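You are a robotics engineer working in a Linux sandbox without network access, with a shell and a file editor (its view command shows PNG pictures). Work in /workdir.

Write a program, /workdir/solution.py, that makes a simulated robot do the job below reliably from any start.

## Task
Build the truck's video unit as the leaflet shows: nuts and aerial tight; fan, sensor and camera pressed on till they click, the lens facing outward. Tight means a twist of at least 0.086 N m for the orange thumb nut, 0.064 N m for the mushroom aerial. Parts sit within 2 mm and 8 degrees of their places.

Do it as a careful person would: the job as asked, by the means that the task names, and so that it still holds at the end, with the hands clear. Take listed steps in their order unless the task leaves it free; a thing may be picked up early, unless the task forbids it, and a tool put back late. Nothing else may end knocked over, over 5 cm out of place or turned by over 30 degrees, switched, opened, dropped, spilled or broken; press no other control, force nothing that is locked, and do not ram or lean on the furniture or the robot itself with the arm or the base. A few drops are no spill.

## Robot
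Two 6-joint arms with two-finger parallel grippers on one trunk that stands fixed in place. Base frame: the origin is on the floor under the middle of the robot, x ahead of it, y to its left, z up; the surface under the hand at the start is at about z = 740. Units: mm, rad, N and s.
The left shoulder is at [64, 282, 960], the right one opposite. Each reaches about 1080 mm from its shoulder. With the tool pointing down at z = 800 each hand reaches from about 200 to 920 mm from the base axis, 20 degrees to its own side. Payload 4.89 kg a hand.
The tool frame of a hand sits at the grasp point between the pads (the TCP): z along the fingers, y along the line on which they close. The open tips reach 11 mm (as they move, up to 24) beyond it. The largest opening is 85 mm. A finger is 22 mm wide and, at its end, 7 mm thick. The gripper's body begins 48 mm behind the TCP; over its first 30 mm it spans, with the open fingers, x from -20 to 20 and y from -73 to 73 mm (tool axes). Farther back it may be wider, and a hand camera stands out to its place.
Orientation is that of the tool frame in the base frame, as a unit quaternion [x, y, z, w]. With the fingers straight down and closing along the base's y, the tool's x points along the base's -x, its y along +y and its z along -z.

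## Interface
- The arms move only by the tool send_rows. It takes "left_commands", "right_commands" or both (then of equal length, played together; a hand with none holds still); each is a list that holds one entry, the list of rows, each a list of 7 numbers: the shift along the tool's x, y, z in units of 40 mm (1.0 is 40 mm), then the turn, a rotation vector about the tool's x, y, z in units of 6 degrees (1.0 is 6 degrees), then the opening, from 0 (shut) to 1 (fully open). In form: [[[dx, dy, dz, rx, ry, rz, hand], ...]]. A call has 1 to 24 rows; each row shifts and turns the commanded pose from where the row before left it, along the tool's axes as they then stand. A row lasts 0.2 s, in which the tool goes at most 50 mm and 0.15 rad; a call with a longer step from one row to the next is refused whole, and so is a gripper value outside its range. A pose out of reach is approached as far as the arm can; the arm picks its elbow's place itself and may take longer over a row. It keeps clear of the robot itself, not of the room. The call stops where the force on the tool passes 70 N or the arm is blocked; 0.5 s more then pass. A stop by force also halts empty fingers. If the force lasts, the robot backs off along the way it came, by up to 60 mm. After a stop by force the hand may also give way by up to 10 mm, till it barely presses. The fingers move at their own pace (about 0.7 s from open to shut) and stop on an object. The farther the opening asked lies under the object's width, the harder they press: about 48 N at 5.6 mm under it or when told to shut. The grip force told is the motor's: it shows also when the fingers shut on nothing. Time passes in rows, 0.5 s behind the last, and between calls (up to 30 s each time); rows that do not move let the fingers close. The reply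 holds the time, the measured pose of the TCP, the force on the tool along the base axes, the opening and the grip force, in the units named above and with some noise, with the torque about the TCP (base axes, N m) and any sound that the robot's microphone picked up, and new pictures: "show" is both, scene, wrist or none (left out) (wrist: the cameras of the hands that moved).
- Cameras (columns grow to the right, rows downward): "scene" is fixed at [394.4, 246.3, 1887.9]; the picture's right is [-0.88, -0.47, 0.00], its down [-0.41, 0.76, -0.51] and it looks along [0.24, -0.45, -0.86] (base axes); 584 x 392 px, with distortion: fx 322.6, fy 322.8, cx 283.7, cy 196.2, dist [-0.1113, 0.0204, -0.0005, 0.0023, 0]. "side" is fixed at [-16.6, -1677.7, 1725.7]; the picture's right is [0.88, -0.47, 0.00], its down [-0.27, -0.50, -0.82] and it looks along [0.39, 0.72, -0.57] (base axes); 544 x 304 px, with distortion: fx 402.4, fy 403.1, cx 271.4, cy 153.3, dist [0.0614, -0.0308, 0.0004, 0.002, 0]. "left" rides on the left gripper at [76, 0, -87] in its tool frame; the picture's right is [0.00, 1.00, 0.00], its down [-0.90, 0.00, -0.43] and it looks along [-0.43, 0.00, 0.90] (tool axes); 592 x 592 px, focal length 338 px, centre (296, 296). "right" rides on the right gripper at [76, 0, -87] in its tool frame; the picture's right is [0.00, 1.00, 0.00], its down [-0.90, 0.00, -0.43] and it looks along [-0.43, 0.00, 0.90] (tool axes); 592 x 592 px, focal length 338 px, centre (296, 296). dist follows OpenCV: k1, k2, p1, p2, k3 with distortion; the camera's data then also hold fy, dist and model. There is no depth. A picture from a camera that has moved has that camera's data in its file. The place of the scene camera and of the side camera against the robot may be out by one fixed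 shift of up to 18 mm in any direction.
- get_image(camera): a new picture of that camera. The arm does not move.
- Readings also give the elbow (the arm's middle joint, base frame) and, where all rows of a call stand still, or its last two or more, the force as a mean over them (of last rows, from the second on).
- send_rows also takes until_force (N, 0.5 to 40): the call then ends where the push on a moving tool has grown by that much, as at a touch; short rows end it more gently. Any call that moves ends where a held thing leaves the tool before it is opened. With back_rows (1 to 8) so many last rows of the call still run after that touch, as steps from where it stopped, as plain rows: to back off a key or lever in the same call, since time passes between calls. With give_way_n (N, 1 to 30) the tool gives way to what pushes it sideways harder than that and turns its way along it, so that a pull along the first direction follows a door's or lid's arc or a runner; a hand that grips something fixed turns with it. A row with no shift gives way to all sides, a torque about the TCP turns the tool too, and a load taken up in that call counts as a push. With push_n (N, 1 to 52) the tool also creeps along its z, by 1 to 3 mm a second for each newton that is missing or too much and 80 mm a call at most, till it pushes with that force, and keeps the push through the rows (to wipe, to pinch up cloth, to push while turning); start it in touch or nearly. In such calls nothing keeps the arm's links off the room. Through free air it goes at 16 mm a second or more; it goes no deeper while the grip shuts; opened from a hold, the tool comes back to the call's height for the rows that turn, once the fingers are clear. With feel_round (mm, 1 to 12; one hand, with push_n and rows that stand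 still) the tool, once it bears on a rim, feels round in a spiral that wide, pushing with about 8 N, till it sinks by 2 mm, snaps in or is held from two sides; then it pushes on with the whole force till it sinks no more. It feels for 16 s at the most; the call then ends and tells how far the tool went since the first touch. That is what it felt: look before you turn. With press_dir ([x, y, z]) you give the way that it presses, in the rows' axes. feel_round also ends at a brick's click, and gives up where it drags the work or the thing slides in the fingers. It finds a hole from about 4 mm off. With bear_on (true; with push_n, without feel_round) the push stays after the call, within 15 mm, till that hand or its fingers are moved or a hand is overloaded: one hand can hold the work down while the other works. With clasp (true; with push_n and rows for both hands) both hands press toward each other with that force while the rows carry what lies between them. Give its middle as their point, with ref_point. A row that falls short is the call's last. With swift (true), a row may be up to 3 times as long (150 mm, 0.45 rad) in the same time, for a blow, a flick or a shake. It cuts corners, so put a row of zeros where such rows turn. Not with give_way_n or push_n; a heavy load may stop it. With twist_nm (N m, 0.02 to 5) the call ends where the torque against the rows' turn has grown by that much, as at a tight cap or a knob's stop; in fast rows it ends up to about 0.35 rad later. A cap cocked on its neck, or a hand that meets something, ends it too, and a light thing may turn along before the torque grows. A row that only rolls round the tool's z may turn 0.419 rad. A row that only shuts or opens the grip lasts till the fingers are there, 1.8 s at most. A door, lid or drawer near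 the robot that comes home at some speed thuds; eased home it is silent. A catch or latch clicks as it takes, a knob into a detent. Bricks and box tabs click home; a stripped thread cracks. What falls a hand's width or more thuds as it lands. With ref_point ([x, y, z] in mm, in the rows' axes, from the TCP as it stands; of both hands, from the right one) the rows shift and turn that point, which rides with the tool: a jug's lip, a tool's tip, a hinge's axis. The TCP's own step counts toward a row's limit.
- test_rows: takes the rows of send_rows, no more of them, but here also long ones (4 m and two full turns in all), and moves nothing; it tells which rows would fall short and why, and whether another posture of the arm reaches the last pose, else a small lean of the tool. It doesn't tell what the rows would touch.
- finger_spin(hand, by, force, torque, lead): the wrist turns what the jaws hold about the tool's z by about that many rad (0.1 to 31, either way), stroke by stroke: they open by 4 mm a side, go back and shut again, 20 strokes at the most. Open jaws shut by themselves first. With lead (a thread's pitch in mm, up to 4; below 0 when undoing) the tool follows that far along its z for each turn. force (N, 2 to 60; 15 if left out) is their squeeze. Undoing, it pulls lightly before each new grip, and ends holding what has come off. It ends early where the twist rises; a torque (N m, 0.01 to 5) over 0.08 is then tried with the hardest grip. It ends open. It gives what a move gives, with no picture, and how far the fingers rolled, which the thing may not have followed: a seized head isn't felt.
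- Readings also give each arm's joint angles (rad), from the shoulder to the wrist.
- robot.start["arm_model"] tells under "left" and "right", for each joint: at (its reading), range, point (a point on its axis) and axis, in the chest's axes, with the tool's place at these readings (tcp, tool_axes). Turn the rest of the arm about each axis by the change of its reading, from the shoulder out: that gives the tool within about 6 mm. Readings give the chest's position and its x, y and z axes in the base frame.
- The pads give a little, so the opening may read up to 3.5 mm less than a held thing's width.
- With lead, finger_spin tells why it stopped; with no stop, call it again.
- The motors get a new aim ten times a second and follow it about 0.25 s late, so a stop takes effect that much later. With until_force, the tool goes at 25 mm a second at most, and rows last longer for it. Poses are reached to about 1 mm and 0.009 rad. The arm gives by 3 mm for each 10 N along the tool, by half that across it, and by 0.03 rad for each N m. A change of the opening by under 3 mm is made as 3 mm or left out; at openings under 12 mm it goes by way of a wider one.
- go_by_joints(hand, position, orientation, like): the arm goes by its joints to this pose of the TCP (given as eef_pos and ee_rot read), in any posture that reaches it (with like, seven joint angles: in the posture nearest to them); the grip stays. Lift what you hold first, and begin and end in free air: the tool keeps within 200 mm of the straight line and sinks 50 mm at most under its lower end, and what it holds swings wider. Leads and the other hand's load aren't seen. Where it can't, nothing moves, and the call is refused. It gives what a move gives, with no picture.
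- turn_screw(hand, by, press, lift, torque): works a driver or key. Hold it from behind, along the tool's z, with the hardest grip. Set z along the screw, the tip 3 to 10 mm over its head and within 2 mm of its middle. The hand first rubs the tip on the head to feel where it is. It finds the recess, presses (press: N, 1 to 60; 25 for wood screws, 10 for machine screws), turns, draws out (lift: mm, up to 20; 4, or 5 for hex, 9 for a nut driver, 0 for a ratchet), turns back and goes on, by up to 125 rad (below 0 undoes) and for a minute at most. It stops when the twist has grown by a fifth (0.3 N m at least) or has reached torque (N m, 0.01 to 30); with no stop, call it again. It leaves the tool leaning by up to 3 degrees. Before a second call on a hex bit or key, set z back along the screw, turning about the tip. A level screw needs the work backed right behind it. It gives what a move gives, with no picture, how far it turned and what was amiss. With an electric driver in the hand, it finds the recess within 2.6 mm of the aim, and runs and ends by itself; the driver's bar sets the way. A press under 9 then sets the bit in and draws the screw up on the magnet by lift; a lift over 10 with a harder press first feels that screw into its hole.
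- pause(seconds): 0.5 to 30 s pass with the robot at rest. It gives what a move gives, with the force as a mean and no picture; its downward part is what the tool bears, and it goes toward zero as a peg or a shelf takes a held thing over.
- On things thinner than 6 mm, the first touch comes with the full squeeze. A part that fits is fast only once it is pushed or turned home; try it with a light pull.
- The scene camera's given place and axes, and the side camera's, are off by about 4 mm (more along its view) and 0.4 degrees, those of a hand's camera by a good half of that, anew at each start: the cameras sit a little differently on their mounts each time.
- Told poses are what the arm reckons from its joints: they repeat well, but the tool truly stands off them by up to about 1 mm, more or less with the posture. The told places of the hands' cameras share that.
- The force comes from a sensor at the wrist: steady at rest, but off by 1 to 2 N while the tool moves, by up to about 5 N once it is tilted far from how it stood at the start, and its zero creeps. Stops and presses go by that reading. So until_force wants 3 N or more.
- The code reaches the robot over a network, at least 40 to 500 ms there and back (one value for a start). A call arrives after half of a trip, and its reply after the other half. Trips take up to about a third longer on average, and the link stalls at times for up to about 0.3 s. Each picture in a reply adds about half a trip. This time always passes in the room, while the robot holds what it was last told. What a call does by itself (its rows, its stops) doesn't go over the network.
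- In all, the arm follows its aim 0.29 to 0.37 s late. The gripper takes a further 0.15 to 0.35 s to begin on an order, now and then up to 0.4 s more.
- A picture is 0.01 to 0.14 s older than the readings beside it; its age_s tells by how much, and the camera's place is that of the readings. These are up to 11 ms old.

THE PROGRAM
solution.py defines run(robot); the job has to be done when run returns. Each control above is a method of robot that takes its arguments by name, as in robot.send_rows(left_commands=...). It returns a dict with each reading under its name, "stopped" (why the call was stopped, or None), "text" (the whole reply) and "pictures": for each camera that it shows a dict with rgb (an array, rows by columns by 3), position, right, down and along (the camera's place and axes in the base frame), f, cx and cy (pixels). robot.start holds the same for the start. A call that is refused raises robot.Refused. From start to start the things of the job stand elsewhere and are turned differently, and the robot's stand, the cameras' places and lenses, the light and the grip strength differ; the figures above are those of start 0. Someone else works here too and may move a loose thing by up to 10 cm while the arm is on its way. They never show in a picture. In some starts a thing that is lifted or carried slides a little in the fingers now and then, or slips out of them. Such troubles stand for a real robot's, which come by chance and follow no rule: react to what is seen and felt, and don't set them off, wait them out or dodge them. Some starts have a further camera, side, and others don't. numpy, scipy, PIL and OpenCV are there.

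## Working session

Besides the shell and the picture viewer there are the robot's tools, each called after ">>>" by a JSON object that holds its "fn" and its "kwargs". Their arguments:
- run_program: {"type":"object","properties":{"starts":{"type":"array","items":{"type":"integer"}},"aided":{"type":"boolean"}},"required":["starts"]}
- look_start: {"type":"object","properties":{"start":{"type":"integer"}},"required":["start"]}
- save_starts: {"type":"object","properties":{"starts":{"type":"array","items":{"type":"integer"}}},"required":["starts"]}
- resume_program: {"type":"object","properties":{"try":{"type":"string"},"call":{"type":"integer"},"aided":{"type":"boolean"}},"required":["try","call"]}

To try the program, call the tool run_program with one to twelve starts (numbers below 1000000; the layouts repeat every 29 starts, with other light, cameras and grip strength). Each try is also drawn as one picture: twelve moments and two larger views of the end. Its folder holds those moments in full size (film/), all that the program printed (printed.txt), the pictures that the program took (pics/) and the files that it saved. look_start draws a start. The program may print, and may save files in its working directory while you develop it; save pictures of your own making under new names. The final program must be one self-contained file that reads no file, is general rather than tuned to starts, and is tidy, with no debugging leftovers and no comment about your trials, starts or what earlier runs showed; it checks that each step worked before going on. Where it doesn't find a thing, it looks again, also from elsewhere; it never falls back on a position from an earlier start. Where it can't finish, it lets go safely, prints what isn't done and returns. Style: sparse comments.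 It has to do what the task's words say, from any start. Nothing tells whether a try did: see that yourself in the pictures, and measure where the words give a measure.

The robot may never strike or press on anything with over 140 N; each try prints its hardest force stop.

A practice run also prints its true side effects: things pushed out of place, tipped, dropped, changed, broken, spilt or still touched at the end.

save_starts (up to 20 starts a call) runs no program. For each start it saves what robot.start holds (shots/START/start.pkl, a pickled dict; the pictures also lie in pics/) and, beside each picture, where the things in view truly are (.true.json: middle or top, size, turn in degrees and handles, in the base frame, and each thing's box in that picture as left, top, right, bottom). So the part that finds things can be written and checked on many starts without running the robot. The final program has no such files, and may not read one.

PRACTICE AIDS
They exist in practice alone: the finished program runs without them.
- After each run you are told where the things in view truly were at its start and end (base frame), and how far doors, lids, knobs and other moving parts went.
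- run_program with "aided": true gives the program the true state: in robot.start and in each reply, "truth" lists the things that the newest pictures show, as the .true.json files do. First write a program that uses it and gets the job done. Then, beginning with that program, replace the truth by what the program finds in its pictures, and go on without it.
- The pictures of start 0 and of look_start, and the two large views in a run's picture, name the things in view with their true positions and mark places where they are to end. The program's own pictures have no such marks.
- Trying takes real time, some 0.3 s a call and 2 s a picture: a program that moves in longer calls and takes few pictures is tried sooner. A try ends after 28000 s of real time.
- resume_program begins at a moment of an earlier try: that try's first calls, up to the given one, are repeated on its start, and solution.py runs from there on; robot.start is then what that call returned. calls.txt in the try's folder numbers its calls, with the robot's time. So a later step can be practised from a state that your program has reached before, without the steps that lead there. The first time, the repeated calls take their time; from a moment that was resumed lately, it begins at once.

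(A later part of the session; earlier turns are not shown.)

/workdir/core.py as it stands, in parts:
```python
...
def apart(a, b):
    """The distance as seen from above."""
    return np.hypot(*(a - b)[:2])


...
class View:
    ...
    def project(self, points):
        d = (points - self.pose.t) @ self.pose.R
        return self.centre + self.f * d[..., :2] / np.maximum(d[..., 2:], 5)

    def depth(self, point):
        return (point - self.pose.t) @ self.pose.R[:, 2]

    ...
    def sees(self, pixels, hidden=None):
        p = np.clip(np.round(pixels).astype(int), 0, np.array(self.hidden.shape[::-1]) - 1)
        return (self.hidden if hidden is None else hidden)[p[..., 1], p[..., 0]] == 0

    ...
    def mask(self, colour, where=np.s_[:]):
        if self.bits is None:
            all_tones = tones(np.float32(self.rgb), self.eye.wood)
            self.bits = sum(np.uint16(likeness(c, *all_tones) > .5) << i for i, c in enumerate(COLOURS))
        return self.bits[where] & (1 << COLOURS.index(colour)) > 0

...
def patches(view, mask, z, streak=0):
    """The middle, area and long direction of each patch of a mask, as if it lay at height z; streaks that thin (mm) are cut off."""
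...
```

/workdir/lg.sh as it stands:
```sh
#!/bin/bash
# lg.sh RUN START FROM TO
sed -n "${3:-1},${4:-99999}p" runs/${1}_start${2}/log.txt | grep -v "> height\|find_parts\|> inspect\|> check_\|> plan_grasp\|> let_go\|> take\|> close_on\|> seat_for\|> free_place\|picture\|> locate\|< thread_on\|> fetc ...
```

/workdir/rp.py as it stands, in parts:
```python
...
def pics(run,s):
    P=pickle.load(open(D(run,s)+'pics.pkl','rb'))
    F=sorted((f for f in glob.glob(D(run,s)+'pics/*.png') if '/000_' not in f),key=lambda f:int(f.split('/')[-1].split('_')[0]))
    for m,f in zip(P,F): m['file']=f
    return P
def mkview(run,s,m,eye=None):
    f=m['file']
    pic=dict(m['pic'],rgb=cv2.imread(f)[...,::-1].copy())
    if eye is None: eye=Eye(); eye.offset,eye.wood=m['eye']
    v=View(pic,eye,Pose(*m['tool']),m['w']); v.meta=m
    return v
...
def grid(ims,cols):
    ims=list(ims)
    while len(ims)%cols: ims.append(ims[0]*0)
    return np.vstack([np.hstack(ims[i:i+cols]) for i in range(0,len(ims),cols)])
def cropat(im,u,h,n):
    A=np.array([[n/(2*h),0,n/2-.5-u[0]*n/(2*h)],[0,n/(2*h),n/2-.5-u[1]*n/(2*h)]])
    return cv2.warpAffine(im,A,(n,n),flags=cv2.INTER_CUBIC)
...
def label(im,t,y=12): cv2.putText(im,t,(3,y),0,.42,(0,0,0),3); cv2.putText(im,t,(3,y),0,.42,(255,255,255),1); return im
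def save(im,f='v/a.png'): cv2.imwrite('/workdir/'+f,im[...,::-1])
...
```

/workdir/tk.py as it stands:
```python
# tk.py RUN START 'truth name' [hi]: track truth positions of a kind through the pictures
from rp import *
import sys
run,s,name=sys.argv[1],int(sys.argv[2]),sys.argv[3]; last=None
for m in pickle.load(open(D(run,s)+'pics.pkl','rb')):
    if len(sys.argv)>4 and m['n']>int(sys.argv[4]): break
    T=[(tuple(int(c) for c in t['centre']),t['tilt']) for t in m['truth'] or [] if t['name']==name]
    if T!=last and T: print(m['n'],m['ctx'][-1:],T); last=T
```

>>> {"fn": "run_program", "kwargs": {"starts": [78,92,93,94,95,96,97,98,99,103,107,111], "aided": true}}

```text
start 78: the program ran to its end; ended at 1470 s after 761 calls; force stops 0; side effects: none; picture: runs/020_start78/film.png
truly, at the start (base frame, mm): red grommet middle [793.0, 69.0, 751.0], turned 132.0 degrees; brass standoff middle [747.0, 190.0, 753.0], turned -119.0 degrees; red grommet middle [760.0, 158.0, 751.0], turned -80.0 degrees; brass standoff middle [639.0, 175.0, 753.0], turned -122.0 degrees; red grommet middle [713.0, -86.0, 751.0], turned -32.0 degrees; brass standoff middle [786.0, -191.0, 753.0], turned -116.0 degrees; red grommet middle [776.0, -72.0, 751.0], turned -16.0 degrees; brass standoff middle [835.0, -176.0, 745.0], turned 95.0 degrees; green power board middle [811.0, 271.0, 752.0], turned -168.0 degrees; purple transmitter board middle [618.0, -139.0, 756.0], turned 146.0 degrees; orange thumb nut middle [697.0, 164.0, 754.0], turned -151.0 degrees; orange thumb nut middle [591.0, 201.0, 748.0], turned -163.0 degrees; round fan middle [830.0, -70.0, 751.0], turned 75.0 degrees; white camera middle [675.0, 312.0, 758.0], turned -148.0 degrees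; yellow position sensor middle [753.0, -150.0, 753.0], turned 57.0 degrees; mushroom aerial middle [648.0, 75.0, 755.0], turned -172.0 degrees
truly, at the end (base frame, mm): green power board middle [717.0, 53.0, 767.0], turned -89.0 degrees; purple transmitter board middle [716.0, 53.0, 787.0], turned -90.0 degrees; orange thumb nut middle [737.0, 33.0, 789.0], turned 73.0 degrees; orange thumb nut middle [697.0, 73.0, 789.0], turned 45.0 degrees; round fan middle [716.0, 53.0, 795.0], turned 52.0 degrees; white camera middle [716.0, 116.0, 765.0], turned -90.0 degrees; yellow position sensor middle [700.0, -5.0, 758.0], turned 42.0 degrees; mushroom aerial middle [734.0, -9.0, 789.0], turned -160.0 degrees; caddy middle [632.0, 417.0, 757.0], turned -90.0 degrees; folded club t-shirt middle [651.0, -328.0, 771.0], turned -89.0 degrees; folded club t-shirt middle [649.0, -336.0, 750.0], turned -91.0 degrees
the hand met something near the standoff; trying again
placed 16 t 1470 cpu 95

start 92: the program ran to its end; ended at 1496 s after 661 calls; force stops 0; side effects: none; picture: runs/020_start92/film.png
truly, at the start (base frame, mm): red grommet middle [693.0, 123.0, 751.0], turned 42.0 degrees; brass standoff middle [719.0, -157.0, 753.0], turned -44.0 degrees; red grommet middle [851.0, 287.0, 751.0], turned -94.0 degrees; brass standoff middle [836.0, 162.0, 753.0], turned 162.0 degrees; red grommet middle [748.0, -127.0, 751.0], turned 100.0 degrees; brass standoff middle [888.0, 49.0, 745.0], turned -94.0 degrees; red grommet middle [664.0, 253.0, 751.0], turned -63.0 degrees; brass standoff middle [693.0, 15.0, 753.0], turned -46.0 degrees; green power board middle [765.0, 190.0, 752.0], turned -90.0 degrees; purple transmitter board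 middle [634.0, -119.0, 754.0], turned -158.0 degrees; orange thumb nut middle [836.0, -168.0, 754.0], turned -143.0 degrees; orange thumb nut middle [794.0, -119.0, 754.0], turned -22.0 degrees; round fan middle [874.0, 233.0, 751.0], turned -167.0 degrees; white camera middle [656.0, -4.0, 760.0], turned 67.0 degrees; yellow position sensor middle [859.0, -9.0, 753.0], turned -178.0 degrees; mushroom aerial middle [860.0, -51.0, 755.0], turned 47.0 degrees
truly, at the end (base frame, mm): red grommet middle [746.0, 34.0, 756.0], turned 63.0 degrees; brass standoff middle [746.0, 34.0, 770.0], turned 120.0 degrees; red grommet middle [786.0, 34.0, 756.0], turned 30.0 degrees; green power board middle [765.0, 54.0, 767.0], turned -90.0 degrees; purple transmitter board middle [766.0, 54.0, 787.0], turned -90.0 degrees; orange thumb nut middle [786.0, 34.0, 789.0], turned -133.0 degrees; orange thumb nut middle [746.0, 74.0, 789.0], turned 139.0 degrees; round fan middle [766.0, 54.0, 795.0], turned 169.0 degrees; white camera middle [766.0, 117.0, 765.0], turned -90.0 degrees; yellow position sensor middle [749.0, -4.0, 758.0], turned -139.0 degrees; mushroom aerial middle [783.0, -8.0, 789.0], turned -2.0 degrees; caddy middle [682.0, 417.0, 757.0], turned -90.0 degrees; folded club t-shirt middle [701.0, -328.0, 771.0], turned -89.0 degrees; folded club t-shirt middle [699.0, -336.0, 750.0], turned -91.0 degrees
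placed 16 t 1496 cpu 43

start 93: the program ran to its end; ended at 1372 s after 682 calls; force stops 0; side effects: none; picture: runs/020_start93/film.png
truly, at the start (base frame, mm): red grommet middle [681.0, 315.0, 746.0], turned 178.0 degrees; brass standoff middle [652.0, -169.0, 753.0], turned 59.0 degrees; red grommet middle [734.0, 227.0, 746.0], turned -90.0 degrees; brass standoff middle [482.0, -78.0, 747.0], turned -114.0 degrees; red grommet middle [555.0, -129.0, 751.0], turned 70.0 degrees; brass standoff middle [691.0, -62.0, 753.0], turned 107.0 degrees; red grommet middle [680.0, -17.0, 751.0], turned -178.0 degrees; brass standoff middle [652.0, -78.0, 753.0], turned 146.0 degrees; green power board middle [616.0, 272.0, 752.0], turned -154.0 degrees; purple transmitter board middle [529.0, 51.0, 756.0], turned -40.0 degrees; orange thumb nut middle [737.0, 293.0, 750.0], turned -31.0 degrees; orange thumb nut middle [748.0, 35.0, 748.0], turned -27.0 degrees; round fan middle [737.0, 175.0, 749.0], turned -156.0 degrees; white camera middle [494.0, 195.0, 758.0], turned 169.0 degrees; yellow position sensor middle [499.0, -174.0, 752.0], turned 109.0 degrees; mushroom aerial middle [691.0, 114.0, 756.0], turned -24.0 degrees
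truly, at the end (base frame, mm): red grommet middle [597.0, 36.0, 756.0], turned 55.0 degrees; brass standoff middle [596.0, 36.0, 770.0], turned 146.0 degrees; green power board middle [616.0, 56.0, 767.0], turned -90.0 degrees; purple transmitter board middle [616.0, 57.0, 787.0], turned -90.0 degrees; orange thumb nut middle [636.0, 36.0, 789.0], turned 100.0 degrees; orange thumb nut middle [596.0, 76.0, 789.0], turned -166.0 degrees; round fan middle [616.0, 57.0, 795.0], turned -165.0 degrees; white camera middle [616.0, 119.0, 765.0], turned -89.0 degrees; yellow position sensor middle [600.0, -2.0, 758.0], turned 147.0 degrees; mushroom aerial middle [634.0, -6.0, 789.0], turned 76.0 degrees; caddy middle [532.0, 417.0, 757.0], turned -90.0 degrees; folded club t-shirt middle [551.0, -328.0, 771.0], turned -89.0 degrees; folded club t-shirt middle [549.0, -336.0, 750.0], turned -91.0 degrees; stopwatch middle [671.0, 437.0, 748.0], turned -82.0 degrees; transponder middle [665.0, 360.0, 748.0], turned -102.0 degrees; thermometer middle [749.0, 360.0, 749.0], turned -84.0 degrees
placed 16 t 1372 cpu 37

start 94: the program ran to its end; ended at 1331 s after 681 calls; force stops 0; side effects: none; picture: runs/020_start94/film.png
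truly, at the start (base frame, mm): red grommet middle [514.0, 105.0, 751.0], turned -177.0 degrees; brass standoff middle [500.0, -189.0, 753.0], turned -47.0 degrees; red grommet middle [632.0, 251.0, 751.0], turned 10.0 degrees; brass standoff middle [481.0, -122.0, 753.0], turned 82.0 degrees; red grommet middle [637.0, -32.0, 751.0], turned -171.0 degrees; brass standoff middle [468.0, -150.0, 753.0], turned 94.0 degrees; red grommet middle [513.0, 13.0, 751.0], turned -7.0 degrees; green power board middle [541.0, 216.0, 752.0], turned 148.0 degrees; purple transmitter board middle [654.0, 145.0, 756.0], turned 81.0 degrees; orange thumb nut middle [674.0, -211.0, 748.0], turned -99.0 degrees; orange thumb nut middle [645.0, -105.0, 754.0], turned 165.0 degrees; round fan middle [458.0, -34.0, 751.0], turned 9.0 degrees; white camera middle [460.0, 154.0, 760.0], turned 97.0 degrees; yellow position sensor middle [454.0, 52.0, 753.0], turned -55.0 degrees; mushroom aerial middle [409.0, -106.0, 749.0], turned 10.0 degrees; transponder middle [615.0, 360.0, 748.0], turned -102.0 degrees
truly, at the end (base frame, mm): red grommet middle [587.0, 76.0, 756.0], turned 26.0 degrees; brass standoff middle [586.0, 76.0, 770.0], turned 83.0 degrees; red grommet middle [547.0, 76.0, 756.0], turned 179.0 degrees; brass standoff middle [546.0, 76.0, 770.0], turned -8.0 degrees; green power board middle [566.0, 55.0, 767.0], turned -90.0 degrees; purple transmitter board middle [566.0, 56.0, 787.0], turned -90.0 degrees; orange thumb nut middle [587.0, 36.0, 789.0], turned 69.0 degrees; orange thumb nut middle [547.0, 76.0, 789.0], turned 137.0 degrees; round fan middle [566.0, 56.0, 795.0], turned -59.0 degrees; white camera middle [567.0, 119.0, 765.0], turned -90.0 degrees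; yellow position sensor middle [550.0, -2.0, 758.0], turned -11.0 degrees; mushroom aerial middle [584.0, -6.0, 789.0], turned 69.0 degrees; folded club t-shirt middle [501.0, -328.0, 771.0], turned -89.0 degrees; caddy middle [482.0, 417.0, 757.0], turned -90.0 degrees; folded club t-shirt middle [499.0, -336.0, 750.0], turned -91.0 degrees; stopwatch middle [621.0, 437.0, 748.0], turned -82.0 degrees
the fingers did not get the green board; trying again
placed 16 t 1331 cpu 70

start 95: the program ran to its end; ended at 1576 s after 678 calls; force stops 0; side effects: none; picture: runs/020_start95/film.png
truly, at the start (base frame, mm): red grommet middle [577.0, -42.0, 751.0], turned -56.0 degrees; brass standoff middle [615.0, -164.0, 753.0], turned 41.0 degrees; red grommet middle [730.0, 294.0, 751.0], turned -51.0 degrees; brass standoff middle [761.0, -187.0, 753.0], turned 131.0 degrees; red grommet middle [534.0, 173.0, 745.0], turned -132.0 degrees; brass standoff middle [725.0, -97.0, 753.0], turned -95.0 degrees; red grommet middle [754.0, 183.0, 751.0], turned 78.0 degrees; brass standoff middle [767.0, 85.0, 753.0], turned 31.0 degrees; green power board middle [761.0, -35.0, 752.0], turned -29.0 degrees; purple transmitter board middle [635.0, -77.0, 756.0], turned -32.0 degrees; orange thumb nut middle [797.0, -146.0, 748.0], turned 95.0 degrees; orange thumb nut middle [681.0, 207.0, 754.0], turned 15.0 degrees; round fan middle [775.0, 288.0, 751.0], turned -17.0 degrees; white camera middle [603.0, 162.0, 760.0], turned -125.0 degrees; yellow position sensor middle [577.0, 69.0, 753.0], turned 110.0 degrees; mushroom aerial middle [688.0, -142.0, 755.0], turned 156.0 degrees
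truly, at the end (base frame, mm): red grommet middle [645.0, 35.0, 756.0], turned -57.0 degrees; brass standoff middle [686.0, 35.0, 770.0], turned 70.0 degrees; red grommet middle [685.0, 35.0, 756.0], turned -60.0 degrees; brass standoff middle [645.0, 35.0, 770.0], turned 96.0 degrees; red grommet middle [645.0, 75.0, 756.0], turned -127.0 degrees; brass standoff middle [645.0, 75.0, 770.0], turned 28.0 degrees; green power board middle [665.0, 55.0, 767.0], turned -90.0 degrees; purple transmitter board middle [665.0, 55.0, 787.0], turned -90.0 degrees; orange thumb nut middle [686.0, 35.0, 789.0], turned -98.0 degrees; orange thumb nut middle [645.0, 75.0, 789.0], turned 43.0 degrees; round fan middle [665.0, 55.0, 795.0], turned -41.0 degrees; white camera middle [665.0, 118.0, 765.0], turned -89.0 degrees; yellow position sensor middle [649.0, -3.0, 758.0], turned 155.0 degrees; mushroom aerial middle [683.0, -7.0, 789.0], turned -72.0 degrees; caddy middle [582.0, 417.0, 757.0], turned -90.0 degrees; folded club t-shirt middle [601.0, -328.0, 771.0], turned -89.0 degrees
the fingers did not get the standoff; trying again
placed 16 t 1575 cpu 38

start 96: the program ran to its end; ended at 1759 s after 887 calls; force stops 1, the hardest at 70 N; side effects: none; picture: runs/020_start96/film.png
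truly, at the start (base frame, mm): red grommet middle [587.0, 174.0, 745.0], turned -98.0 degrees; brass standoff middle [809.0, 127.0, 753.0], turned -14.0 degrees; red grommet middle [717.0, 154.0, 751.0], turned -40.0 degrees; brass standoff middle [764.0, -191.0, 753.0], turned 135.0 degrees; red grommet middle [752.0, 182.0, 751.0], turned 144.0 degrees; brass standoff middle [611.0, -18.0, 753.0], turned -24.0 degrees; red grommet middle [844.0, 108.0, 745.0], turned 169.0 degrees; brass standoff middle [581.0, -163.0, 747.0], turned -62.0 degrees; green power board middle [599.0, 65.0, 752.0], turned 20.0 degrees; purple transmitter board middle [695.0, -136.0, 756.0], turned -23.0 degrees; orange thumb nut middle [676.0, 171.0, 754.0], turned 136.0 degrees; orange thumb nut middle [689.0, 224.0, 754.0], turned 83.0 degrees; round fan middle [582.0, 239.0, 745.0], turned 162.0 degrees; white camera middle [758.0, 282.0, 760.0], turned 6.0 degrees; yellow position sensor middle [581.0, -109.0, 747.0], turned 29.0 degrees; mushroom aerial middle [811.0, -12.0, 753.0], turned -1.0 degrees
truly, at the end (base frame, mm): red grommet middle [697.0, 31.0, 756.0], turned -27.0 degrees; brass standoff middle [697.0, 31.0, 770.0], turned -16.0 degrees; green power board middle [718.0, 51.0, 767.0], turned -90.0 degrees; purple transmitter board middle [717.0, 51.0, 787.0], turned -90.0 degrees; orange thumb nut middle [698.0, 71.0, 789.0], turned 45.0 degrees; orange thumb nut middle [737.0, 31.0, 789.0], turned 75.0 degrees; round fan middle [717.0, 51.0, 795.0], turned -91.0 degrees; white camera middle [718.0, 114.0, 765.0], turned -90.0 degrees; yellow position sensor middle [700.0, -7.0, 758.0], turned -108.0 degrees; mushroom aerial middle [734.0, -11.0, 789.0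], turned 78.0 degrees; caddy middle [632.0, 417.0, 757.0], turned -90.0 degrees; folded club t-shirt middle [651.0, -328.0, 771.0], turned -89.0 degrees; folded club t-shirt middle [649.0, -336.0, 750.0], turned -91.0 degrees
no standoff was found; trying again
placed 16 t 1759 cpu 112

start 97: the program ran to its end; ended at 1373 s after 677 calls; force stops 0; side effects: none; picture: runs/020_start97/film.png
truly, at the start (base frame, mm): red grommet middle [701.0, 175.0, 751.0], turned -49.0 degrees; brass standoff middle [619.0, -159.0, 753.0], turned 1.0 degrees; red grommet middle [484.0, 62.0, 745.0], turned -166.0 degrees; brass standoff middle [536.0, -145.0, 753.0], turned 26.0 degrees; red grommet middle [510.0, -12.0, 751.0], turned -176.0 degrees; brass standoff middle [694.0, -192.0, 753.0], turned 138.0 degrees; red grommet middle [670.0, 134.0, 751.0], turned 130.0 degrees; brass standoff middle [493.0, -54.0, 745.0], turned -90.0 degrees; green power board middle [487.0, 220.0, 751.0], turned 15.0 degrees; purple transmitter board middle [681.0, -110.0, 756.0], turned 82.0 degrees; orange thumb nut middle [548.0, 77.0, 754.0], turned 114.0 degrees; orange thumb nut middle [695.0, 222.0, 754.0], turned 62.0 degrees; round fan middle [580.0, 236.0, 751.0], turned 107.0 degrees; white camera middle [572.0, 287.0, 760.0], turned 27.0 degrees; yellow position sensor middle [722.0, -20.0, 753.0], turned -70.0 degrees; mushroom aerial middle [680.0, 40.0, 755.0], turned 153.0 degrees
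truly, at the end (base frame, mm): red grommet middle [594.0, 31.0, 756.0], turned 171.0 degrees; brass standoff middle [595.0, 31.0, 770.0], turned 141.0 degrees; green power board middle [616.0, 50.0, 767.0], turned -93.0 degrees; purple transmitter board middle [615.0, 50.0, 787.0], turned -93.0 degrees; orange thumb nut middle [634.0, 29.0, 789.0], turned -152.0 degrees; orange thumb nut middle [596.0, 71.0, 789.0], turned 61.0 degrees; round fan middle [615.0, 50.0, 795.0], turned -149.0 degrees; white camera middle [618.0, 113.0, 765.0], turned -94.0 degrees; yellow position sensor middle [596.0, -7.0, 758.0], turned -30.0 degrees; mushroom aerial middle [629.0, -13.0, 789.0], turned 75.0 degrees; caddy middle [532.0, 417.0, 757.0], turned -90.0 degrees; folded club t-shirt middle [551.0, -328.0, 771.0], turned -89.0 degrees; folded club t-shirt middle [549.0, -336.0, 750.0], turned -91.0 degrees; transponder middle [665.0, 360.0, 748.0], turned -102.0 degrees; thermometer middle [749.0, 360.0, 749.0], turned -84.0 degrees; tachometer middle [760.0, 435.0, 749.0], turned -95.0 degrees
the fingers did not get the grommet; trying again
placed 16 t 1373 cpu 55

start 98: the program ran to its end; ended at 1403 s after 673 calls; force stops 0; side effects: none; picture: runs/020_start98/film.png
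truly, at the start (base frame, mm): red grommet middle [639.0, 121.0, 745.0], turned 112.0 degrees; red grommet middle [835.0, 7.0, 751.0], turned -26.0 degrees; brass standoff middle [711.0, 85.0, 753.0], turned 1.0 degrees; red grommet middle [642.0, 200.0, 746.0], turned 91.0 degrees; brass standoff middle [631.0, -107.0, 747.0], turned -157.0 degrees; red grommet middle [843.0, 258.0, 751.0], turned -114.0 degrees; brass standoff middle [711.0, -11.0, 753.0], turned 125.0 degrees; green power board middle [782.0, 219.0, 752.0], turned -176.0 degrees; purple transmitter board middle [826.0, -81.0, 756.0], turned 116.0 degrees; orange thumb nut middle [634.0, -12.0, 748.0], turned -26.0 degrees; orange thumb nut middle [655.0, 159.0, 754.0], turned -143.0 degrees; round fan middle [839.0, 74.0, 751.0], turned 15.0 degrees; white camera middle [767.0, 300.0, 760.0], turned 31.0 degrees; yellow position sensor middle [899.0, -104.0, 747.0], turned -94.0 degrees; mushroom aerial middle [683.0, 37.0, 755.0], turned -45.0 degrees; caddy middle [682.0, 417.0, 757.0], turned -90.0 degrees
truly, at the end (base frame, mm): red grommet middle [745.0, 72.0, 756.0], turned 113.0 degrees; red grommet middle [785.0, 32.0, 756.0], turned -25.0 degrees; brass standoff middle [785.0, 72.0, 770.0], turned -8.0 degrees; brass standoff middle [746.0, 72.0, 770.0], turned 132.0 degrees; red grommet middle [785.0, 72.0, 756.0], turned -88.0 degrees; green power board middle [765.0, 52.0, 767.0], turned -90.0 degrees; purple transmitter board middle [765.0, 52.0, 787.0], turned -90.0 degrees; orange thumb nut middle [745.0, 72.0, 789.0], turned 137.0 degrees; orange thumb nut middle [786.0, 32.0, 789.0], turned -145.0 degrees; round fan middle [765.0, 52.0, 795.0], turned -3.0 degrees;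 white camera middle [765.0, 115.0, 765.0], turned -90.0 degrees; yellow position sensor middle [749.0, -6.0, 758.0], turned -53.0 degrees; mushroom aerial middle [783.0, -10.0, 789.0], turned -112.0 degrees; caddy middle [682.0, 417.0, 757.0], turned -90.0 degrees; folded club t-shirt middle [701.0, -328.0, 771.0], turned -89.0 degrees; folded club t-shirt middle [699.0, -336.0, 750.0], turned -91.0 degrees
placed 16 t 1403 cpu 41

start 99: the program ran to its end; ended at 1464 s after 682 calls; force stops 0; side effects: none; picture: runs/020_start99/film.png
truly, at the start (base frame, mm): red grommet middle [712.0, 107.0, 751.0], turned 25.0 degrees; brass standoff middle [890.0, 26.0, 745.0], turned 93.0 degrees; red grommet middle [640.0, -26.0, 746.0], turned -85.0 degrees; red grommet middle [705.0, -29.0, 751.0], turned -94.0 degrees; brass standoff middle [633.0, -112.0, 747.0], turned -134.0 degrees; red grommet middle [670.0, 185.0, 751.0], turned 93.0 degrees; brass standoff middle [723.0, -190.0, 753.0], turned -178.0 degrees; green power board middle [728.0, 202.0, 752.0], turned -27.0 degrees; purple transmitter board middle [638.0, 49.0, 754.0], turned 49.0 degrees; orange thumb nut middle [866.0, 323.0, 748.0], turned -168.0 degrees; orange thumb nut middle [868.0, 240.0, 754.0], turned 77.0 degrees; round fan middle [840.0, 180.0, 751.0], turned -90.0 degrees; white camera middle [635.0, 176.0, 754.0], turned 105.0 degrees; yellow position sensor middle [868.0, -163.0, 753.0], turned -161.0 degrees; mushroom aerial middle [846.0, -48.0, 756.0], turned 145.0 degrees; folded club t-shirt middle [701.0, -328.0, 771.0], turned -89.0 degrees
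truly, at the end (base frame, mm): red grommet middle [784.0, 29.0, 756.0], turned 104.0 degrees; green power board middle [764.0, 50.0, 767.0], turned -89.0 degrees; purple transmitter board middle [763.0, 49.0, 787.0], turned -89.0 degrees; orange thumb nut middle [744.0, 69.0, 789.0], turned -154.0 degrees; orange thumb nut middle [784.0, 29.0, 789.0], turned 100.0 degrees; round fan middle [763.0, 49.0, 795.0], turned -111.0 degrees; white camera middle [764.0, 112.0, 765.0], turned -89.0 degrees; yellow position sensor middle [747.0, -9.0, 758.0], turned -74.0 degrees; mushroom aerial middle [781.0, -13.0, 789.0], turned -100.0 degrees; caddy middle [682.0, 417.0, 757.0], turned -90.0 degrees; folded club t-shirt middle [701.0, -328.0, 771.0], turned -89.0 degrees; folded club t-shirt middle [699.0, -336.0, 750.0], turned -91.0 degrees
placed 16 t 1464 cpu 68

start 103: the program ran to its end; ended at 1737 s after 797 calls; force stops 0; side effects: none; picture: runs/020_start103/film.png
truly, at the start (base frame, mm): red grommet middle [816.0, 240.0, 751.0], turned 164.0 degrees; brass standoff middle [706.0, -81.0, 753.0], turned -147.0 degrees; red grommet middle [638.0, 306.0, 745.0], turned 45.0 degrees; brass standoff middle [635.0, 239.0, 747.0], turned -46.0 degrees; red grommet middle [822.0, -103.0, 751.0], turned 73.0 degrees; brass standoff middle [859.0, -172.0, 753.0], turned -96.0 degrees; red grommet middle [631.0, -132.0, 745.0], turned 92.0 degrees; brass standoff middle [642.0, 28.0, 745.0], turned -89.0 degrees; green power board middle [876.0, 171.0, 752.0], turned 71.0 degrees; purple transmitter board middle [718.0, -143.0, 756.0], turned -76.0 degrees; orange thumb nut middle [660.0, 125.0, 754.0], turned -26.0 degrees; orange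 thumb nut middle [855.0, 251.0, 754.0], turned 42.0 degrees; round fan middle [880.0, -36.0, 751.0], turned 44.0 degrees; white camera middle [749.0, 316.0, 761.0], turned 90.0 degrees; yellow position sensor middle [805.0, -168.0, 753.0], turned -144.0 degrees; mushroom aerial middle [695.0, 20.0, 755.0], turned 68.0 degrees
truly, at the end (base frame, mm): red grommet middle [787.0, 36.0, 756.0], turned -14.0 degrees; green power board middle [767.0, 55.0, 767.0], turned -90.0 degrees; purple transmitter board middle [767.0, 56.0, 787.0], turned -90.0 degrees; orange thumb nut middle [747.0, 76.0, 789.0], turned 56.0 degrees; orange thumb nut middle [787.0, 36.0, 789.0], turned 76.0 degrees; round fan middle [767.0, 56.0, 795.0], turned 15.0 degrees; white camera middle [766.0, 119.0, 765.0], turned -90.0 degrees; yellow position sensor middle [750.0, -2.0, 758.0], turned -33.0 degrees; mushroom aerial middle [784.0, -6.0, 789.0], turned -103.0 degrees; caddy middle [682.0, 418.0, 757.0], turned -89.0 degrees; folded club t-shirt middle [701.0, -328.0, 771.0], turned -89.0 degrees; folded club t-shirt middle [699.0, -336.0, 750.0], turned -91.0 degrees
the fingers did not get the grommet; trying again
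placed 16 t 1737 cpu 65

start 107: the program ran to its end; ended at 1514 s after 777 calls; force stops 0; side effects: none; picture: runs/020_start107/film.png
truly, at the start (base frame, mm): red grommet middle [793.0, 69.0, 751.0], turned 132.0 degrees; brass standoff middle [747.0, 190.0, 753.0], turned -119.0 degrees; red grommet middle [760.0, 158.0, 751.0], turned -80.0 degrees; brass standoff middle [639.0, 175.0, 753.0], turned -122.0 degrees; red grommet middle [713.0, -86.0, 751.0], turned -32.0 degrees; brass standoff middle [786.0, -191.0, 753.0], turned -116.0 degrees; red grommet middle [776.0, -72.0, 751.0], turned -16.0 degrees; brass standoff middle [835.0, -176.0, 745.0], turned 95.0 degrees; green power board middle [811.0, 271.0, 752.0], turned -168.0 degrees; purple transmitter board middle [618.0, -139.0, 756.0], turned 146.0 degrees; orange thumb nut middle [697.0, 164.0, 754.0], turned -151.0 degrees; orange thumb nut middle [591.0, 201.0, 748.0], turned -163.0 degrees; round fan middle [830.0, -70.0, 751.0], turned 75.0 degrees; white camera middle [675.0, 312.0, 758.0], turned -148.0 degrees; yellow position sensor middle [753.0, -150.0, 753.0], turned 57.0 degrees; mushroom aerial middle [648.0, 75.0, 755.0], turned -172.0 degrees
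truly, at the end (base frame, mm): green power board middle [715.0, 57.0, 767.0], turned -90.0 degrees; purple transmitter board middle [714.0, 57.0, 787.0], turned -90.0 degrees; orange thumb nut middle [734.0, 37.0, 789.0], turned 77.0 degrees; orange thumb nut middle [694.0, 77.0, 789.0], turned 51.0 degrees; round fan middle [714.0, 57.0, 795.0], turned 40.0 degrees; white camera middle [714.0, 120.0, 765.0], turned -90.0 degrees; yellow position sensor middle [697.0, -1.0, 758.0], turned 85.0 degrees; mushroom aerial middle [731.0, -5.0, 789.0], turned -163.0 degrees; caddy middle [632.0, 417.0, 757.0], turned -90.0 degrees; folded club t-shirt middle [651.0, -328.0, 771.0], turned -89.0 degrees; folded club t-shirt middle [649.0, -336.0, 750.0], turned -91.0 degrees
the fingers did not get the grommet; trying again
the hand met something near the standoff; trying again
the fingers met something over the standoff; trying again
placed 16 t 1514 cpu 127

start 111: the program ran to its end; ended at 1412 s after 654 calls; force stops 0; side effects: none; picture: runs/020_start111/film.png
truly, at the start (base frame, mm): red grommet middle [699.0, 106.0, 751.0], turned -128.0 degrees; red grommet middle [893.0, 195.0, 745.0], turned 158.0 degrees; brass standoff middle [847.0, -144.0, 753.0], turned -127.0 degrees; red grommet middle [696.0, 158.0, 751.0], turned -169.0 degrees; brass standoff middle [633.0, -71.0, 747.0], turned -168.0 degrees; red grommet middle [740.0, 258.0, 751.0], turned -171.0 degrees; brass standoff middle [832.0, 57.0, 753.0], turned -38.0 degrees; green power board middle [748.0, 195.0, 752.0], turned 116.0 degrees; purple transmitter board middle [661.0, 20.0, 756.0], turned 44.0 degrees; orange thumb nut middle [657.0, 221.0, 754.0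], turned 161.0 degrees; orange thumb nut middle [846.0, 137.0, 754.0], turned -92.0 degrees; round fan middle [849.0, 256.0, 751.0], turned 125.0 degrees; white camera middle [668.0, 289.0, 760.0], turned 179.0 degrees; yellow position sensor middle [876.0, 45.0, 753.0], turned -59.0 degrees; mushroom aerial middle [810.0, 190.0, 756.0], turned -88.0 degrees; caddy middle [682.0, 417.0, 757.0], turned -90.0 degrees
truly, at the end (base frame, mm): red grommet middle [785.0, 33.0, 756.0], turned -129.0 degrees; red grommet middle [745.0, 33.0, 756.0], turned 113.0 degrees; brass standoff middle [745.0, 33.0, 770.0], turned 97.0 degrees; green power board middle [765.0, 53.0, 767.0], turned -90.0 degrees; purple transmitter board middle [765.0, 54.0, 787.0], turned -90.0 degrees; orange thumb nut middle [745.0, 73.0, 789.0], turned 170.0 degrees; orange thumb nut middle [785.0, 33.0, 789.0], turned -150.0 degrees; round fan middle [765.0, 54.0, 795.0], turned 108.0 degrees; white camera middle [764.0, 116.0, 765.0], turned -90.0 degrees; yellow position sensor middle [748.0, -5.0, 758.0], turned -14.0 degrees; mushroom aerial middle [782.0, -9.0, 789.0], turned 77.0 degrees; caddy middle [682.0, 417.0, 757.0], turned -90.0 degrees; folded club t-shirt middle [701.0, -328.0, 771.0], turned -89.0 degrees; folded club t-shirt middle [699.0, -336.0, 750.0], turned -91.0 degrees
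placed 16 t 1412 cpu 45
```

```bash
cd /workdir; cp p?_*.py bak/; python summ.py 020; grep -n "70 N\|passed\|force" runs/020_start96/log.txt | grep -v "until_force\|finger_spin" | cut -c1-300 | head
```

```text
020_start78 0:^-0.0 | 1:^-0.1 | 2:^2.6 | 3:^1.9 | 4:^9.5 | 5:^12.0 | 6:^12.0 | 7:^11.5 | 8:!the hand met something near the standoff! SEARCH sl ^15.7 | 9:^26.5 | 10:sl ^32.4 r17 r16 r2 r0 | 11:sl ^32.6 r17 r16 r2 r0 | 12:aside ^39.8 press [snap 30] | 13:SEARCH SEARCH SEARCH SEARCH aside ^1.2 press [snap 52] | 14:^2.8 press [snap 30] | 15:sl ^8.3 r15 r0
020_start92 0:^-0.2 | 1:^-0.5 | 2:^1.3 | 3:^-0.1 | 4:^9.9 | 5:^12.1 | 6:^11.7 | 7:^11.5 | 8:sl ^13.4 | 9:^25.7 | 10:sl ^32.7 r17 r16 r2 r0 | 11:aside sl ^32.5 r17 r16 r2 r0 | 12:^40.0 press [snap 30] | 13:^0.9 press [snap 30] | 14:^1.6 press [snap 30] | 15:sl ^13.0 push 8.2 r15 r0
020_start93 0:^-0.3 | 1:^38.0 push -0.4 | 2:sl ^10.0 | 3:sl ^9.2 | 4:^10.4 | 5:^11.9 | 6:^11.7 | 7:^11.6 | 8:^11.8 | 9:^26.4 | 10:sl ^31.3 r17 r16 r2 r0 | 11:aside sl ^32.2 r17 r16 r2 r0 | 12:^40.0 press [snap 30] | 13:^10.6 push 10.5 FEEL 4.0 press [snap 30] | 14:aside ^1.6 [snap 15] | 15:sl ^14.2 push 14.0 FEEL 9.1 r15 r0
020_start94 0:^38.1 push -0.4 | 1:^-0.1 | 2:^1.6 | 3:^1.2 | 4:!the fingers did not get the green board! SEARCH ^9.4 | 5:^11.4 | 6:^11.5 | 7:^11.4 | 8:^11.5 | 9:^26.1 | 10:sl ^33.0 r17 r16 r2 r0 | 11:aside sl ^31.6 r17 r16 r2 r0 | 12:^39.7 press [snap 30] | 13:^1.1 press [snap 30] | 14:^1.2 press [snap 30] | 15:sl ^8.1 r15 r0
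020_start95 0:^-0.6 | 1:^-0.2 | 2:^-0.3 | 3:^-0.3 | 4:^10.3 | 5:!the fingers did not get the standoff! SEARCH ^11.4 | 6:^11.5 | 7:^11.5 | 8:^11.7 | 9:^25.9 | 10:aside sl ^31.7 r17 r16 r2 r0 | 11:sl ^31.3 r17 r16 r2 r0 | 12:^40.1 press [snap 30] | 13:^0.8 press [snap 30] | 14:^1.3 press [snap 30] | 15:sl ^7.7 r15 r0
020_start96 0:^-0.1 | 1:^-0.0 | 2:^1.9 | 3:^1.1 | 4:^9.8 | 5:^11.5 | 6:^11.7 | 7:^11.5 | 8:SEARCH SEARCH SEARCH SEARCH SEARCH SEARCH SEARCH !no standoff was found! SEARCH SEARCH SEARCH SEARCH SEARCH ^11.6 | 9:^26.0 | 10:sl ^33.2 r17 r16 r2 r0 | 11:aside sl ^34.7 push 34.5 r17 r16 r2 r0 | 12:^39.8 press [snap 30] | 13:^0.9 press [snap 30] | 14:^1.5 press [snap 30] | 15:sl ^8.1 r15 r0
020_start97 0:^0.1 | 1:^1.8 | 2:!the fingers did not get the grommet! SEARCH ^0.3 | 3:^-0.3 | 4:^10.6 | 5:^11.7 | 6:^11.9 | 7:^11.8 | 8:sl ^15.8 | 9:^26.0 | 10:aside sl ^33.5 push 33.4 r17 r16 r2 r0 | 11:sl ^30.2 r17 r16 r2 r0 | 12:^40.3 press [snap 52] | 13:aside ^8.3 push 8.2 FEEL 1.5 press [snap 52] | 14:^1.4 press [snap 30] | 15:sl ^8.1 r15 r0
020_start98 0:aside ^-0.4 | 1:^0.2 | 2:^1.5 | 3:sl ^10.0 | 4:^9.9 | 5:^11.8 | 6:^11.7 | 7:^11.2 | 8:^11.6 | 9:^26.7 | 10:sl ^32.1 r17 r16 r2 r0 | 11:sl ^30.0 r17 r16 r2 r0 | 12:^40.0 press [snap 30] | 13:aside ^1.1 press [snap 52] | 14:^1.1 [snap 15] | 15:sl ^7.9 r15 r0
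020_start99 0:^38.4 push -0.1 | 1:^-0.2 | 2:^-0.0 | 3:sl ^10.3 | 4:^10.8 | 5:^11.8 | 6:^11.8 | 7:sl ^21.4 | 8:SEARCH ^11.6 | 9:^26.0 | 10:sl ^33.3 r17 r16 r1 r0 | 11:aside sl ^31.9 r17 r16 r2 r0 | 12:^40.0 press [snap 30] | 13:^1.3 press [snap 30] | 14:^1.4 [snap 15] | 15:sl ^7.8 r15 r0
020_start103 0:aside aside ^-0.2 | 1:^0.1 | 2:!the fingers did not get the grommet! SEARCH sl ^11.3 | 3:SEARCH sl ^11.1 | 4:^10.4 | 5:^27.4 push 11.4 | 6:^11.7 | 7:^11.7 | 8:sl ^13.1 | 9:^26.3 | 10:sl ^30.8 r17 r16 r1 r0 | 11:sl ^31.8 r17 r16 r2 r0 | 12:aside ^39.9 press [snap 30] | 13:aside ^0.9 press [snap 30] | 14:^3.1 press [snap 30] | 15:sl ^7.1 r15 r0
020_start107 0:^1.4 | 1:^0.1 | 2:^0.1 | 3:!the fingers did not get the grommet! SEARCH ^1.2 | 4:^10.0 | 5:^11.5 | 6:^11.5 | 7:^11.8 | 8:!the hand met something near the standoff! SEARCH !the fingers met something over the standoff! SEARCH sl ^16.1 | 9:^25.4 | 10:sl ^31.0 r17 r16 r2 r0 | 11:sl ^32.1 r17 r16 r2 r0 | 12:^40.2 press [snap 52] | 13:SEARCH SEARCH SEARCH SEARCH aside ^1.1 press [snap 30] | 14:^1.3 [snap 15] | 15:sl ^10.8 push 10.6 r15 r0
020_start111 0:aside ^-0.3 | 1:^-0.2 | 2:^30.9 push -0.5 | 3:^-0.1 | 4:^9.7 | 5:^11.3 | 6:^11.5 | 7:^11.8 | 8:^11.4 | 9:^25.9 | 10:sl ^32.6 r17 r16 r2 r0 | 11:sl ^31.0 r17 r16 r2 r0 | 12:^40.0 press [snap 30] | 13:aside ^1.4 press [snap 52] | 14:^3.6 press [snap 30] | 15:sl ^7.3 r15 r0
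345:      #194 t289.0  left=1 -> [713.8, 54.7, 786.6] F[-0.7, -0.4, 1.3] w24.8 stops so far: 1, the hardest at 70 N | stopped in row 1: the force on the tool passed its limit at 70 N (the readings are from after the stop); the commanded pose is now the measured one
347:      #195 t290.3  left=2 -> [714.1, 55.0, 830.6] F[0.5, -0.5, -0.5] w24.8 stops so far: 1, the hardest at 70 N
348:      #196 t292.1  left=1 -> [715.7, 41.0, 830.2] F[0.4, -0.4, -0.5] w85.1 stops so far: 1, the hardest at 70 N
359:      #199 t297.0  left=11 -> [878.0, 126.6, 846.0] F[0.3, -0.2, 0.0] w85.1 stops so far: 1, the hardest at 70 N
361:      #202 t300.2  left=2 -> [809.4, 96.7, 846.1] F[0.3, -0.3, -0.1] w85.1 stops so far: 1, the hardest at 70 N
370:      #205 t305.3  left=1 -> [810.1, 126.1, 831.0] F[0.0, -0.4, -0.3] w17.3 stops so far: 1, the hardest at 70 N
371:      #206 t306.4  left=1 -> [810.2, 125.7, 790.2] F[0.1, -0.2, -0.5] w17.3 stops so far: 1, the hardest at 70 N
372:      #207 t307.5  left=1 -> [809.4, 126.5, 788.6] F[0.1, -0.2, -0.1] w17.3 stops so far: 1, the hardest at 70 N
375:      #209 t311.1  left=1 -> [809.8, 126.4, 772.3] F[0.4, -0.5, -0.4] w9.9 stops so far: 1, the hardest at 70 N
380:      #210 t312.6  left=3 -> [809.2, 126.7, 833.4] F[0.5, -0.3, -0.8] w9.9 stops so far: 1, the hardest at 70 N
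```

```bash
cd /workdir; W=200 ./lg.sh 020 96 325 350 | uniq; python tk.py 020 96 'brass standoff' 520 | cut -c1-200 | tail -32; grep -n "CHECKPOINT.*step [89] " runs/020_start96/log.txt
```

```text
> sits [grommet, P(735.1 73.4 750.6|z[-0. 0. 1.] h-0)]
< sits True
> sits [grommet, P(695.1 33.4 750.6|z[-0. 0. 1.] h70)]
< sits True
#188 t278.6 left=1 -> [713.7, 56.5, 834.6] F[0.4, -0.5, -1.1] w17.9 
#189 t279.7 left=1 -> [714.1, 56.6, 826.8] F[1.1, -0.5, -0.6] w17.9 
#190 t280.8 left=1 -> [714.1, 55.1, 825.7] F[0.2, -0.2, -0.2] w17.9 
#192 t284.2 left=6 until_force=8 -> [714.3, 55.0, 813.6] F[0.4, 0.1, -0.2] w17.9 
< height 35.72
#193 t287.1 left=10 until_force=8 -> [714.1, 55.2, 787.7] F[0.5, -0.2, 0.8] w17.9 
< height 9.82
#194 t289.0 left=1 -> [713.8, 54.7, 786.6] F[-0.7, -0.4, 1.3] w24.8 stops so far: 1, the hardest at 70 N | stopped in row 1: the force on the tool passed its limit at 70 N (the readings are from after
> confirm [Step('green board', 0, 0, 10, 10, 30, 40), P(0.0 0.0 10.0|z[0. 0. 1.] h0)]
#195 t290.3 left=2 -> [714.1, 55.0, 830.6] F[0.5, -0.5, -0.5] w24.8 stops so far: 1, the hardest at 70 N
#196 t292.1 left=1 -> [715.7, 41.0, 830.2] F[0.4, -0.4, -0.5] w85.1 stops so far: 1, the hardest at 70 N
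60 ['get_bearings'] [((809, 127, 753), 0), ((764, -191, 753), 0)]
72 ['inspect'] [((809, 127, 753), 0), ((764, -191, 753), 0), ((611, -18, 753), 0)]
80 ['thread_on'] [((809, 127, 753), 0), ((764, -191, 753), 0), ((611, -18, 753), 0), ((581, -163, 747), 0)]
90 ['confirm'] [((809, 127, 753), 0), ((764, -191, 753), 0), ((581, -163, 747), 0)]
93 ['inspect'] [((809, 127, 753), 0), ((764, -191, 753), 0)]
150 ['inspect'] [((809, 127, 753), 0), ((764, -191, 753), 0), ((611, -18, 753), 0)]
160 ['thread_on'] [((809, 127, 753), 0), ((764, -191, 753), 0)]
172 ['confirm'] [((809, 127, 753), 0), ((764, -191, 753), 0), ((611, -18, 753), 0)]
201 ['inspect'] [((809, 127, 753), 0), ((764, -191, 753), 0)]
213 ['thread_on'] [((756, 47, 815), 0), ((764, -191, 753), 0)]
224 ['confirm'] [((696, 74, 770), 0), ((764, -191, 753), 0), ((611, -18, 753), 0)]
227 ['inspect'] [((696, 74, 770), 0), ((764, -191, 753), 0), ((611, -18, 753), 0), ((581, -163, 747), 0)]
243 ['thread_on'] [((696, 74, 770), 0), ((764, -191, 753), 0), ((757, 46, 814), 0)]
256 ['confirm'] [((696, 74, 770), 0), ((764, -191, 753), 0), ((735, 34, 770), 0)]
275 ['thread_on'] [((696, 74, 770), 0), ((753, 67, 814), 4), ((735, 34, 770), 0)]
287 ['confirm'] [((695, 74, 770), 0), ((734, 74, 770), 0), ((734, 34, 770), 0)]
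293 ['search'] [((695, 74, 770), 0), ((734, 74, 770), 0), ((734, 34, 770), 0), ((581, -163, 747), 0)]
296 ['search'] [((695, 74, 770), 0), ((734, 34, 770), 0), ((581, -163, 747), 0)]
299 ['search'] [((695, 74, 770), 0), ((734, 34, 770), 0)]
305 ['search'] [((695, 74, 770), 0), ((734, 74, 770), 0), ((734, 34, 770), 0)]
308 ['inspect'] [((695, 74, 770), 0), ((734, 34, 770), 0), ((581, -163, 747), 0)]
317 ['search'] [((695, 74, 770), 0), ((734, 74, 770), 0), ((734, 34, 770), 0), ((581, -163, 747), 0)]
381 ['search'] [((695, 74, 770), 0), ((734, 74, 770), 0), ((734, 34, 770), 0)]
396 ['search'] [((695, 74, 770), 0), ((734, 74, 770), 0), ((734, 34, 770), 0), ((581, -163, 747), 0)]
405 ['search'] [((695, 74, 770), 0), ((734, 74, 770), 0), ((734, 34, 770), 0)]
443 ['inspect'] [((695, 74, 770), 0), ((734, 74, 770), 0), ((734, 34, 770), 0), ((581, -163, 747), 0)]
450 ['search'] [((695, 74, 770), 0), ((734, 74, 770), 0), ((734, 34, 770), 0)]
488 ['search'] [((695, 74, 770), 0), ((734, 74, 770), 0), ((734, 34, 770), 0), ((581, -163, 747), 0)]
494 ['search'] [((695, 74, 770), 0), ((734, 74, 770), 0), ((734, 34, 770), 0)]
503 ['inspect'] [((695, 74, 770), 0), ((734, 74, 770), 0), ((734, 34, 770), 0), ((581, -163, 747), 0)]
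515 ['search'] [((695, 74, 770), 0), ((734, 74, 770), 0), ((734, 34, 770), 0)]
518 ['search'] [((695, 74, 770), 0), ((734, 74, 770), 0), ((734, 34, 770), 0), ((581, -163, 747), 0)]
539:CHECKPOINT call 287 step 8 t423 cpu 22
707:CHECKPOINT call 444 step 8 t675 cpu 69
855:CHECKPOINT call 557 step 9 t852 cpu 95
```

```bash
cd /workdir; cat > a1.py <<'E'
from rp import *
ims=[]
c=np.array([581,-163,747.])
for m in pics('020',96):
    if m['n']>540: break
    v=mkview('020',96,m)
    u=v.project(c)
    if v.sees(u[None])[0] and v.depth(c)<330:
        a=cropat(v.rgb,u,25*338/v.depth(c),130).copy()
        b=cropat(np.dstack([v.mask('brass')*255]*3).astype(np.uint8),u,25*338/v.depth(c),130)
        ar=[int(ar) for s,ar,y in patches(v,v.mask('brass')&(v.hidden==0),751) if apart(s,c)<20]
        ims.append(np.vstack([label(a,'%d %s %d'%(m['n'],m['side'][0],v.depth(c))),label(b.copy(),str(ar))]))
print(len(ims)); save(grid(ims[:24],12))
E
python a1.py; W=260 ./lg.sh 020 96 539 600 | grep "note\|search" | cut -c1-400 | head -20
```

```text
28
> search [standoff]
> note 
< note [<purple board 694.9 -135.7 751.3 ax[0. 0. 1.] s0.30 low745.3>, <aerial 810.0 -11.2 752.7 ax[-0.98 0.02 0.2 ] s0.40 low739.2>, <sensor 581.4 -108.9 746.3 ax[-0. 0. 1.] s0.39 low739.3>, <nut 676.1 172.4 753.3 ax[-0.7 -0.71 -0. ] s0.36 low745.3>, <nut 691
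> note 
< note [<purple board 695.2 -135.8 751.3 ax[ 0. -0. 1.] s0.21 low745.3>, <sensor 581.5 -108.5 746.3 ax[-0. -0. 1.] s0.35 low739.3>]
> search [standoff]
> note 
< note [<sensor 581.4 -108.5 746.3 ax[-0. 0. 1.] s0.40 low739.3>]
> search [standoff]
> note 
< note [<aerial 810.6 -11.7 753.2 ax[-0.98 0.02 0.21] s0.35 low739.2>, <fan 583.0 238.3 745.1 ax[-0. -0. 1.] s0.33 low739.6>, <sensor 582.3 -110.7 746.6 ax[0. 0. 1.] s0.42 low739.6>, <camera 763.2 282.0 759.6 ax[-0. -0. 1.] s0.28 low745.6>, <nut 675.9 170.5 75
> note 
< note [<aerial 811.4 -12.6 751.1 ax[-0.98 0.02 0.2 ] s0.35 low737.6>]
> search [standoff]
```

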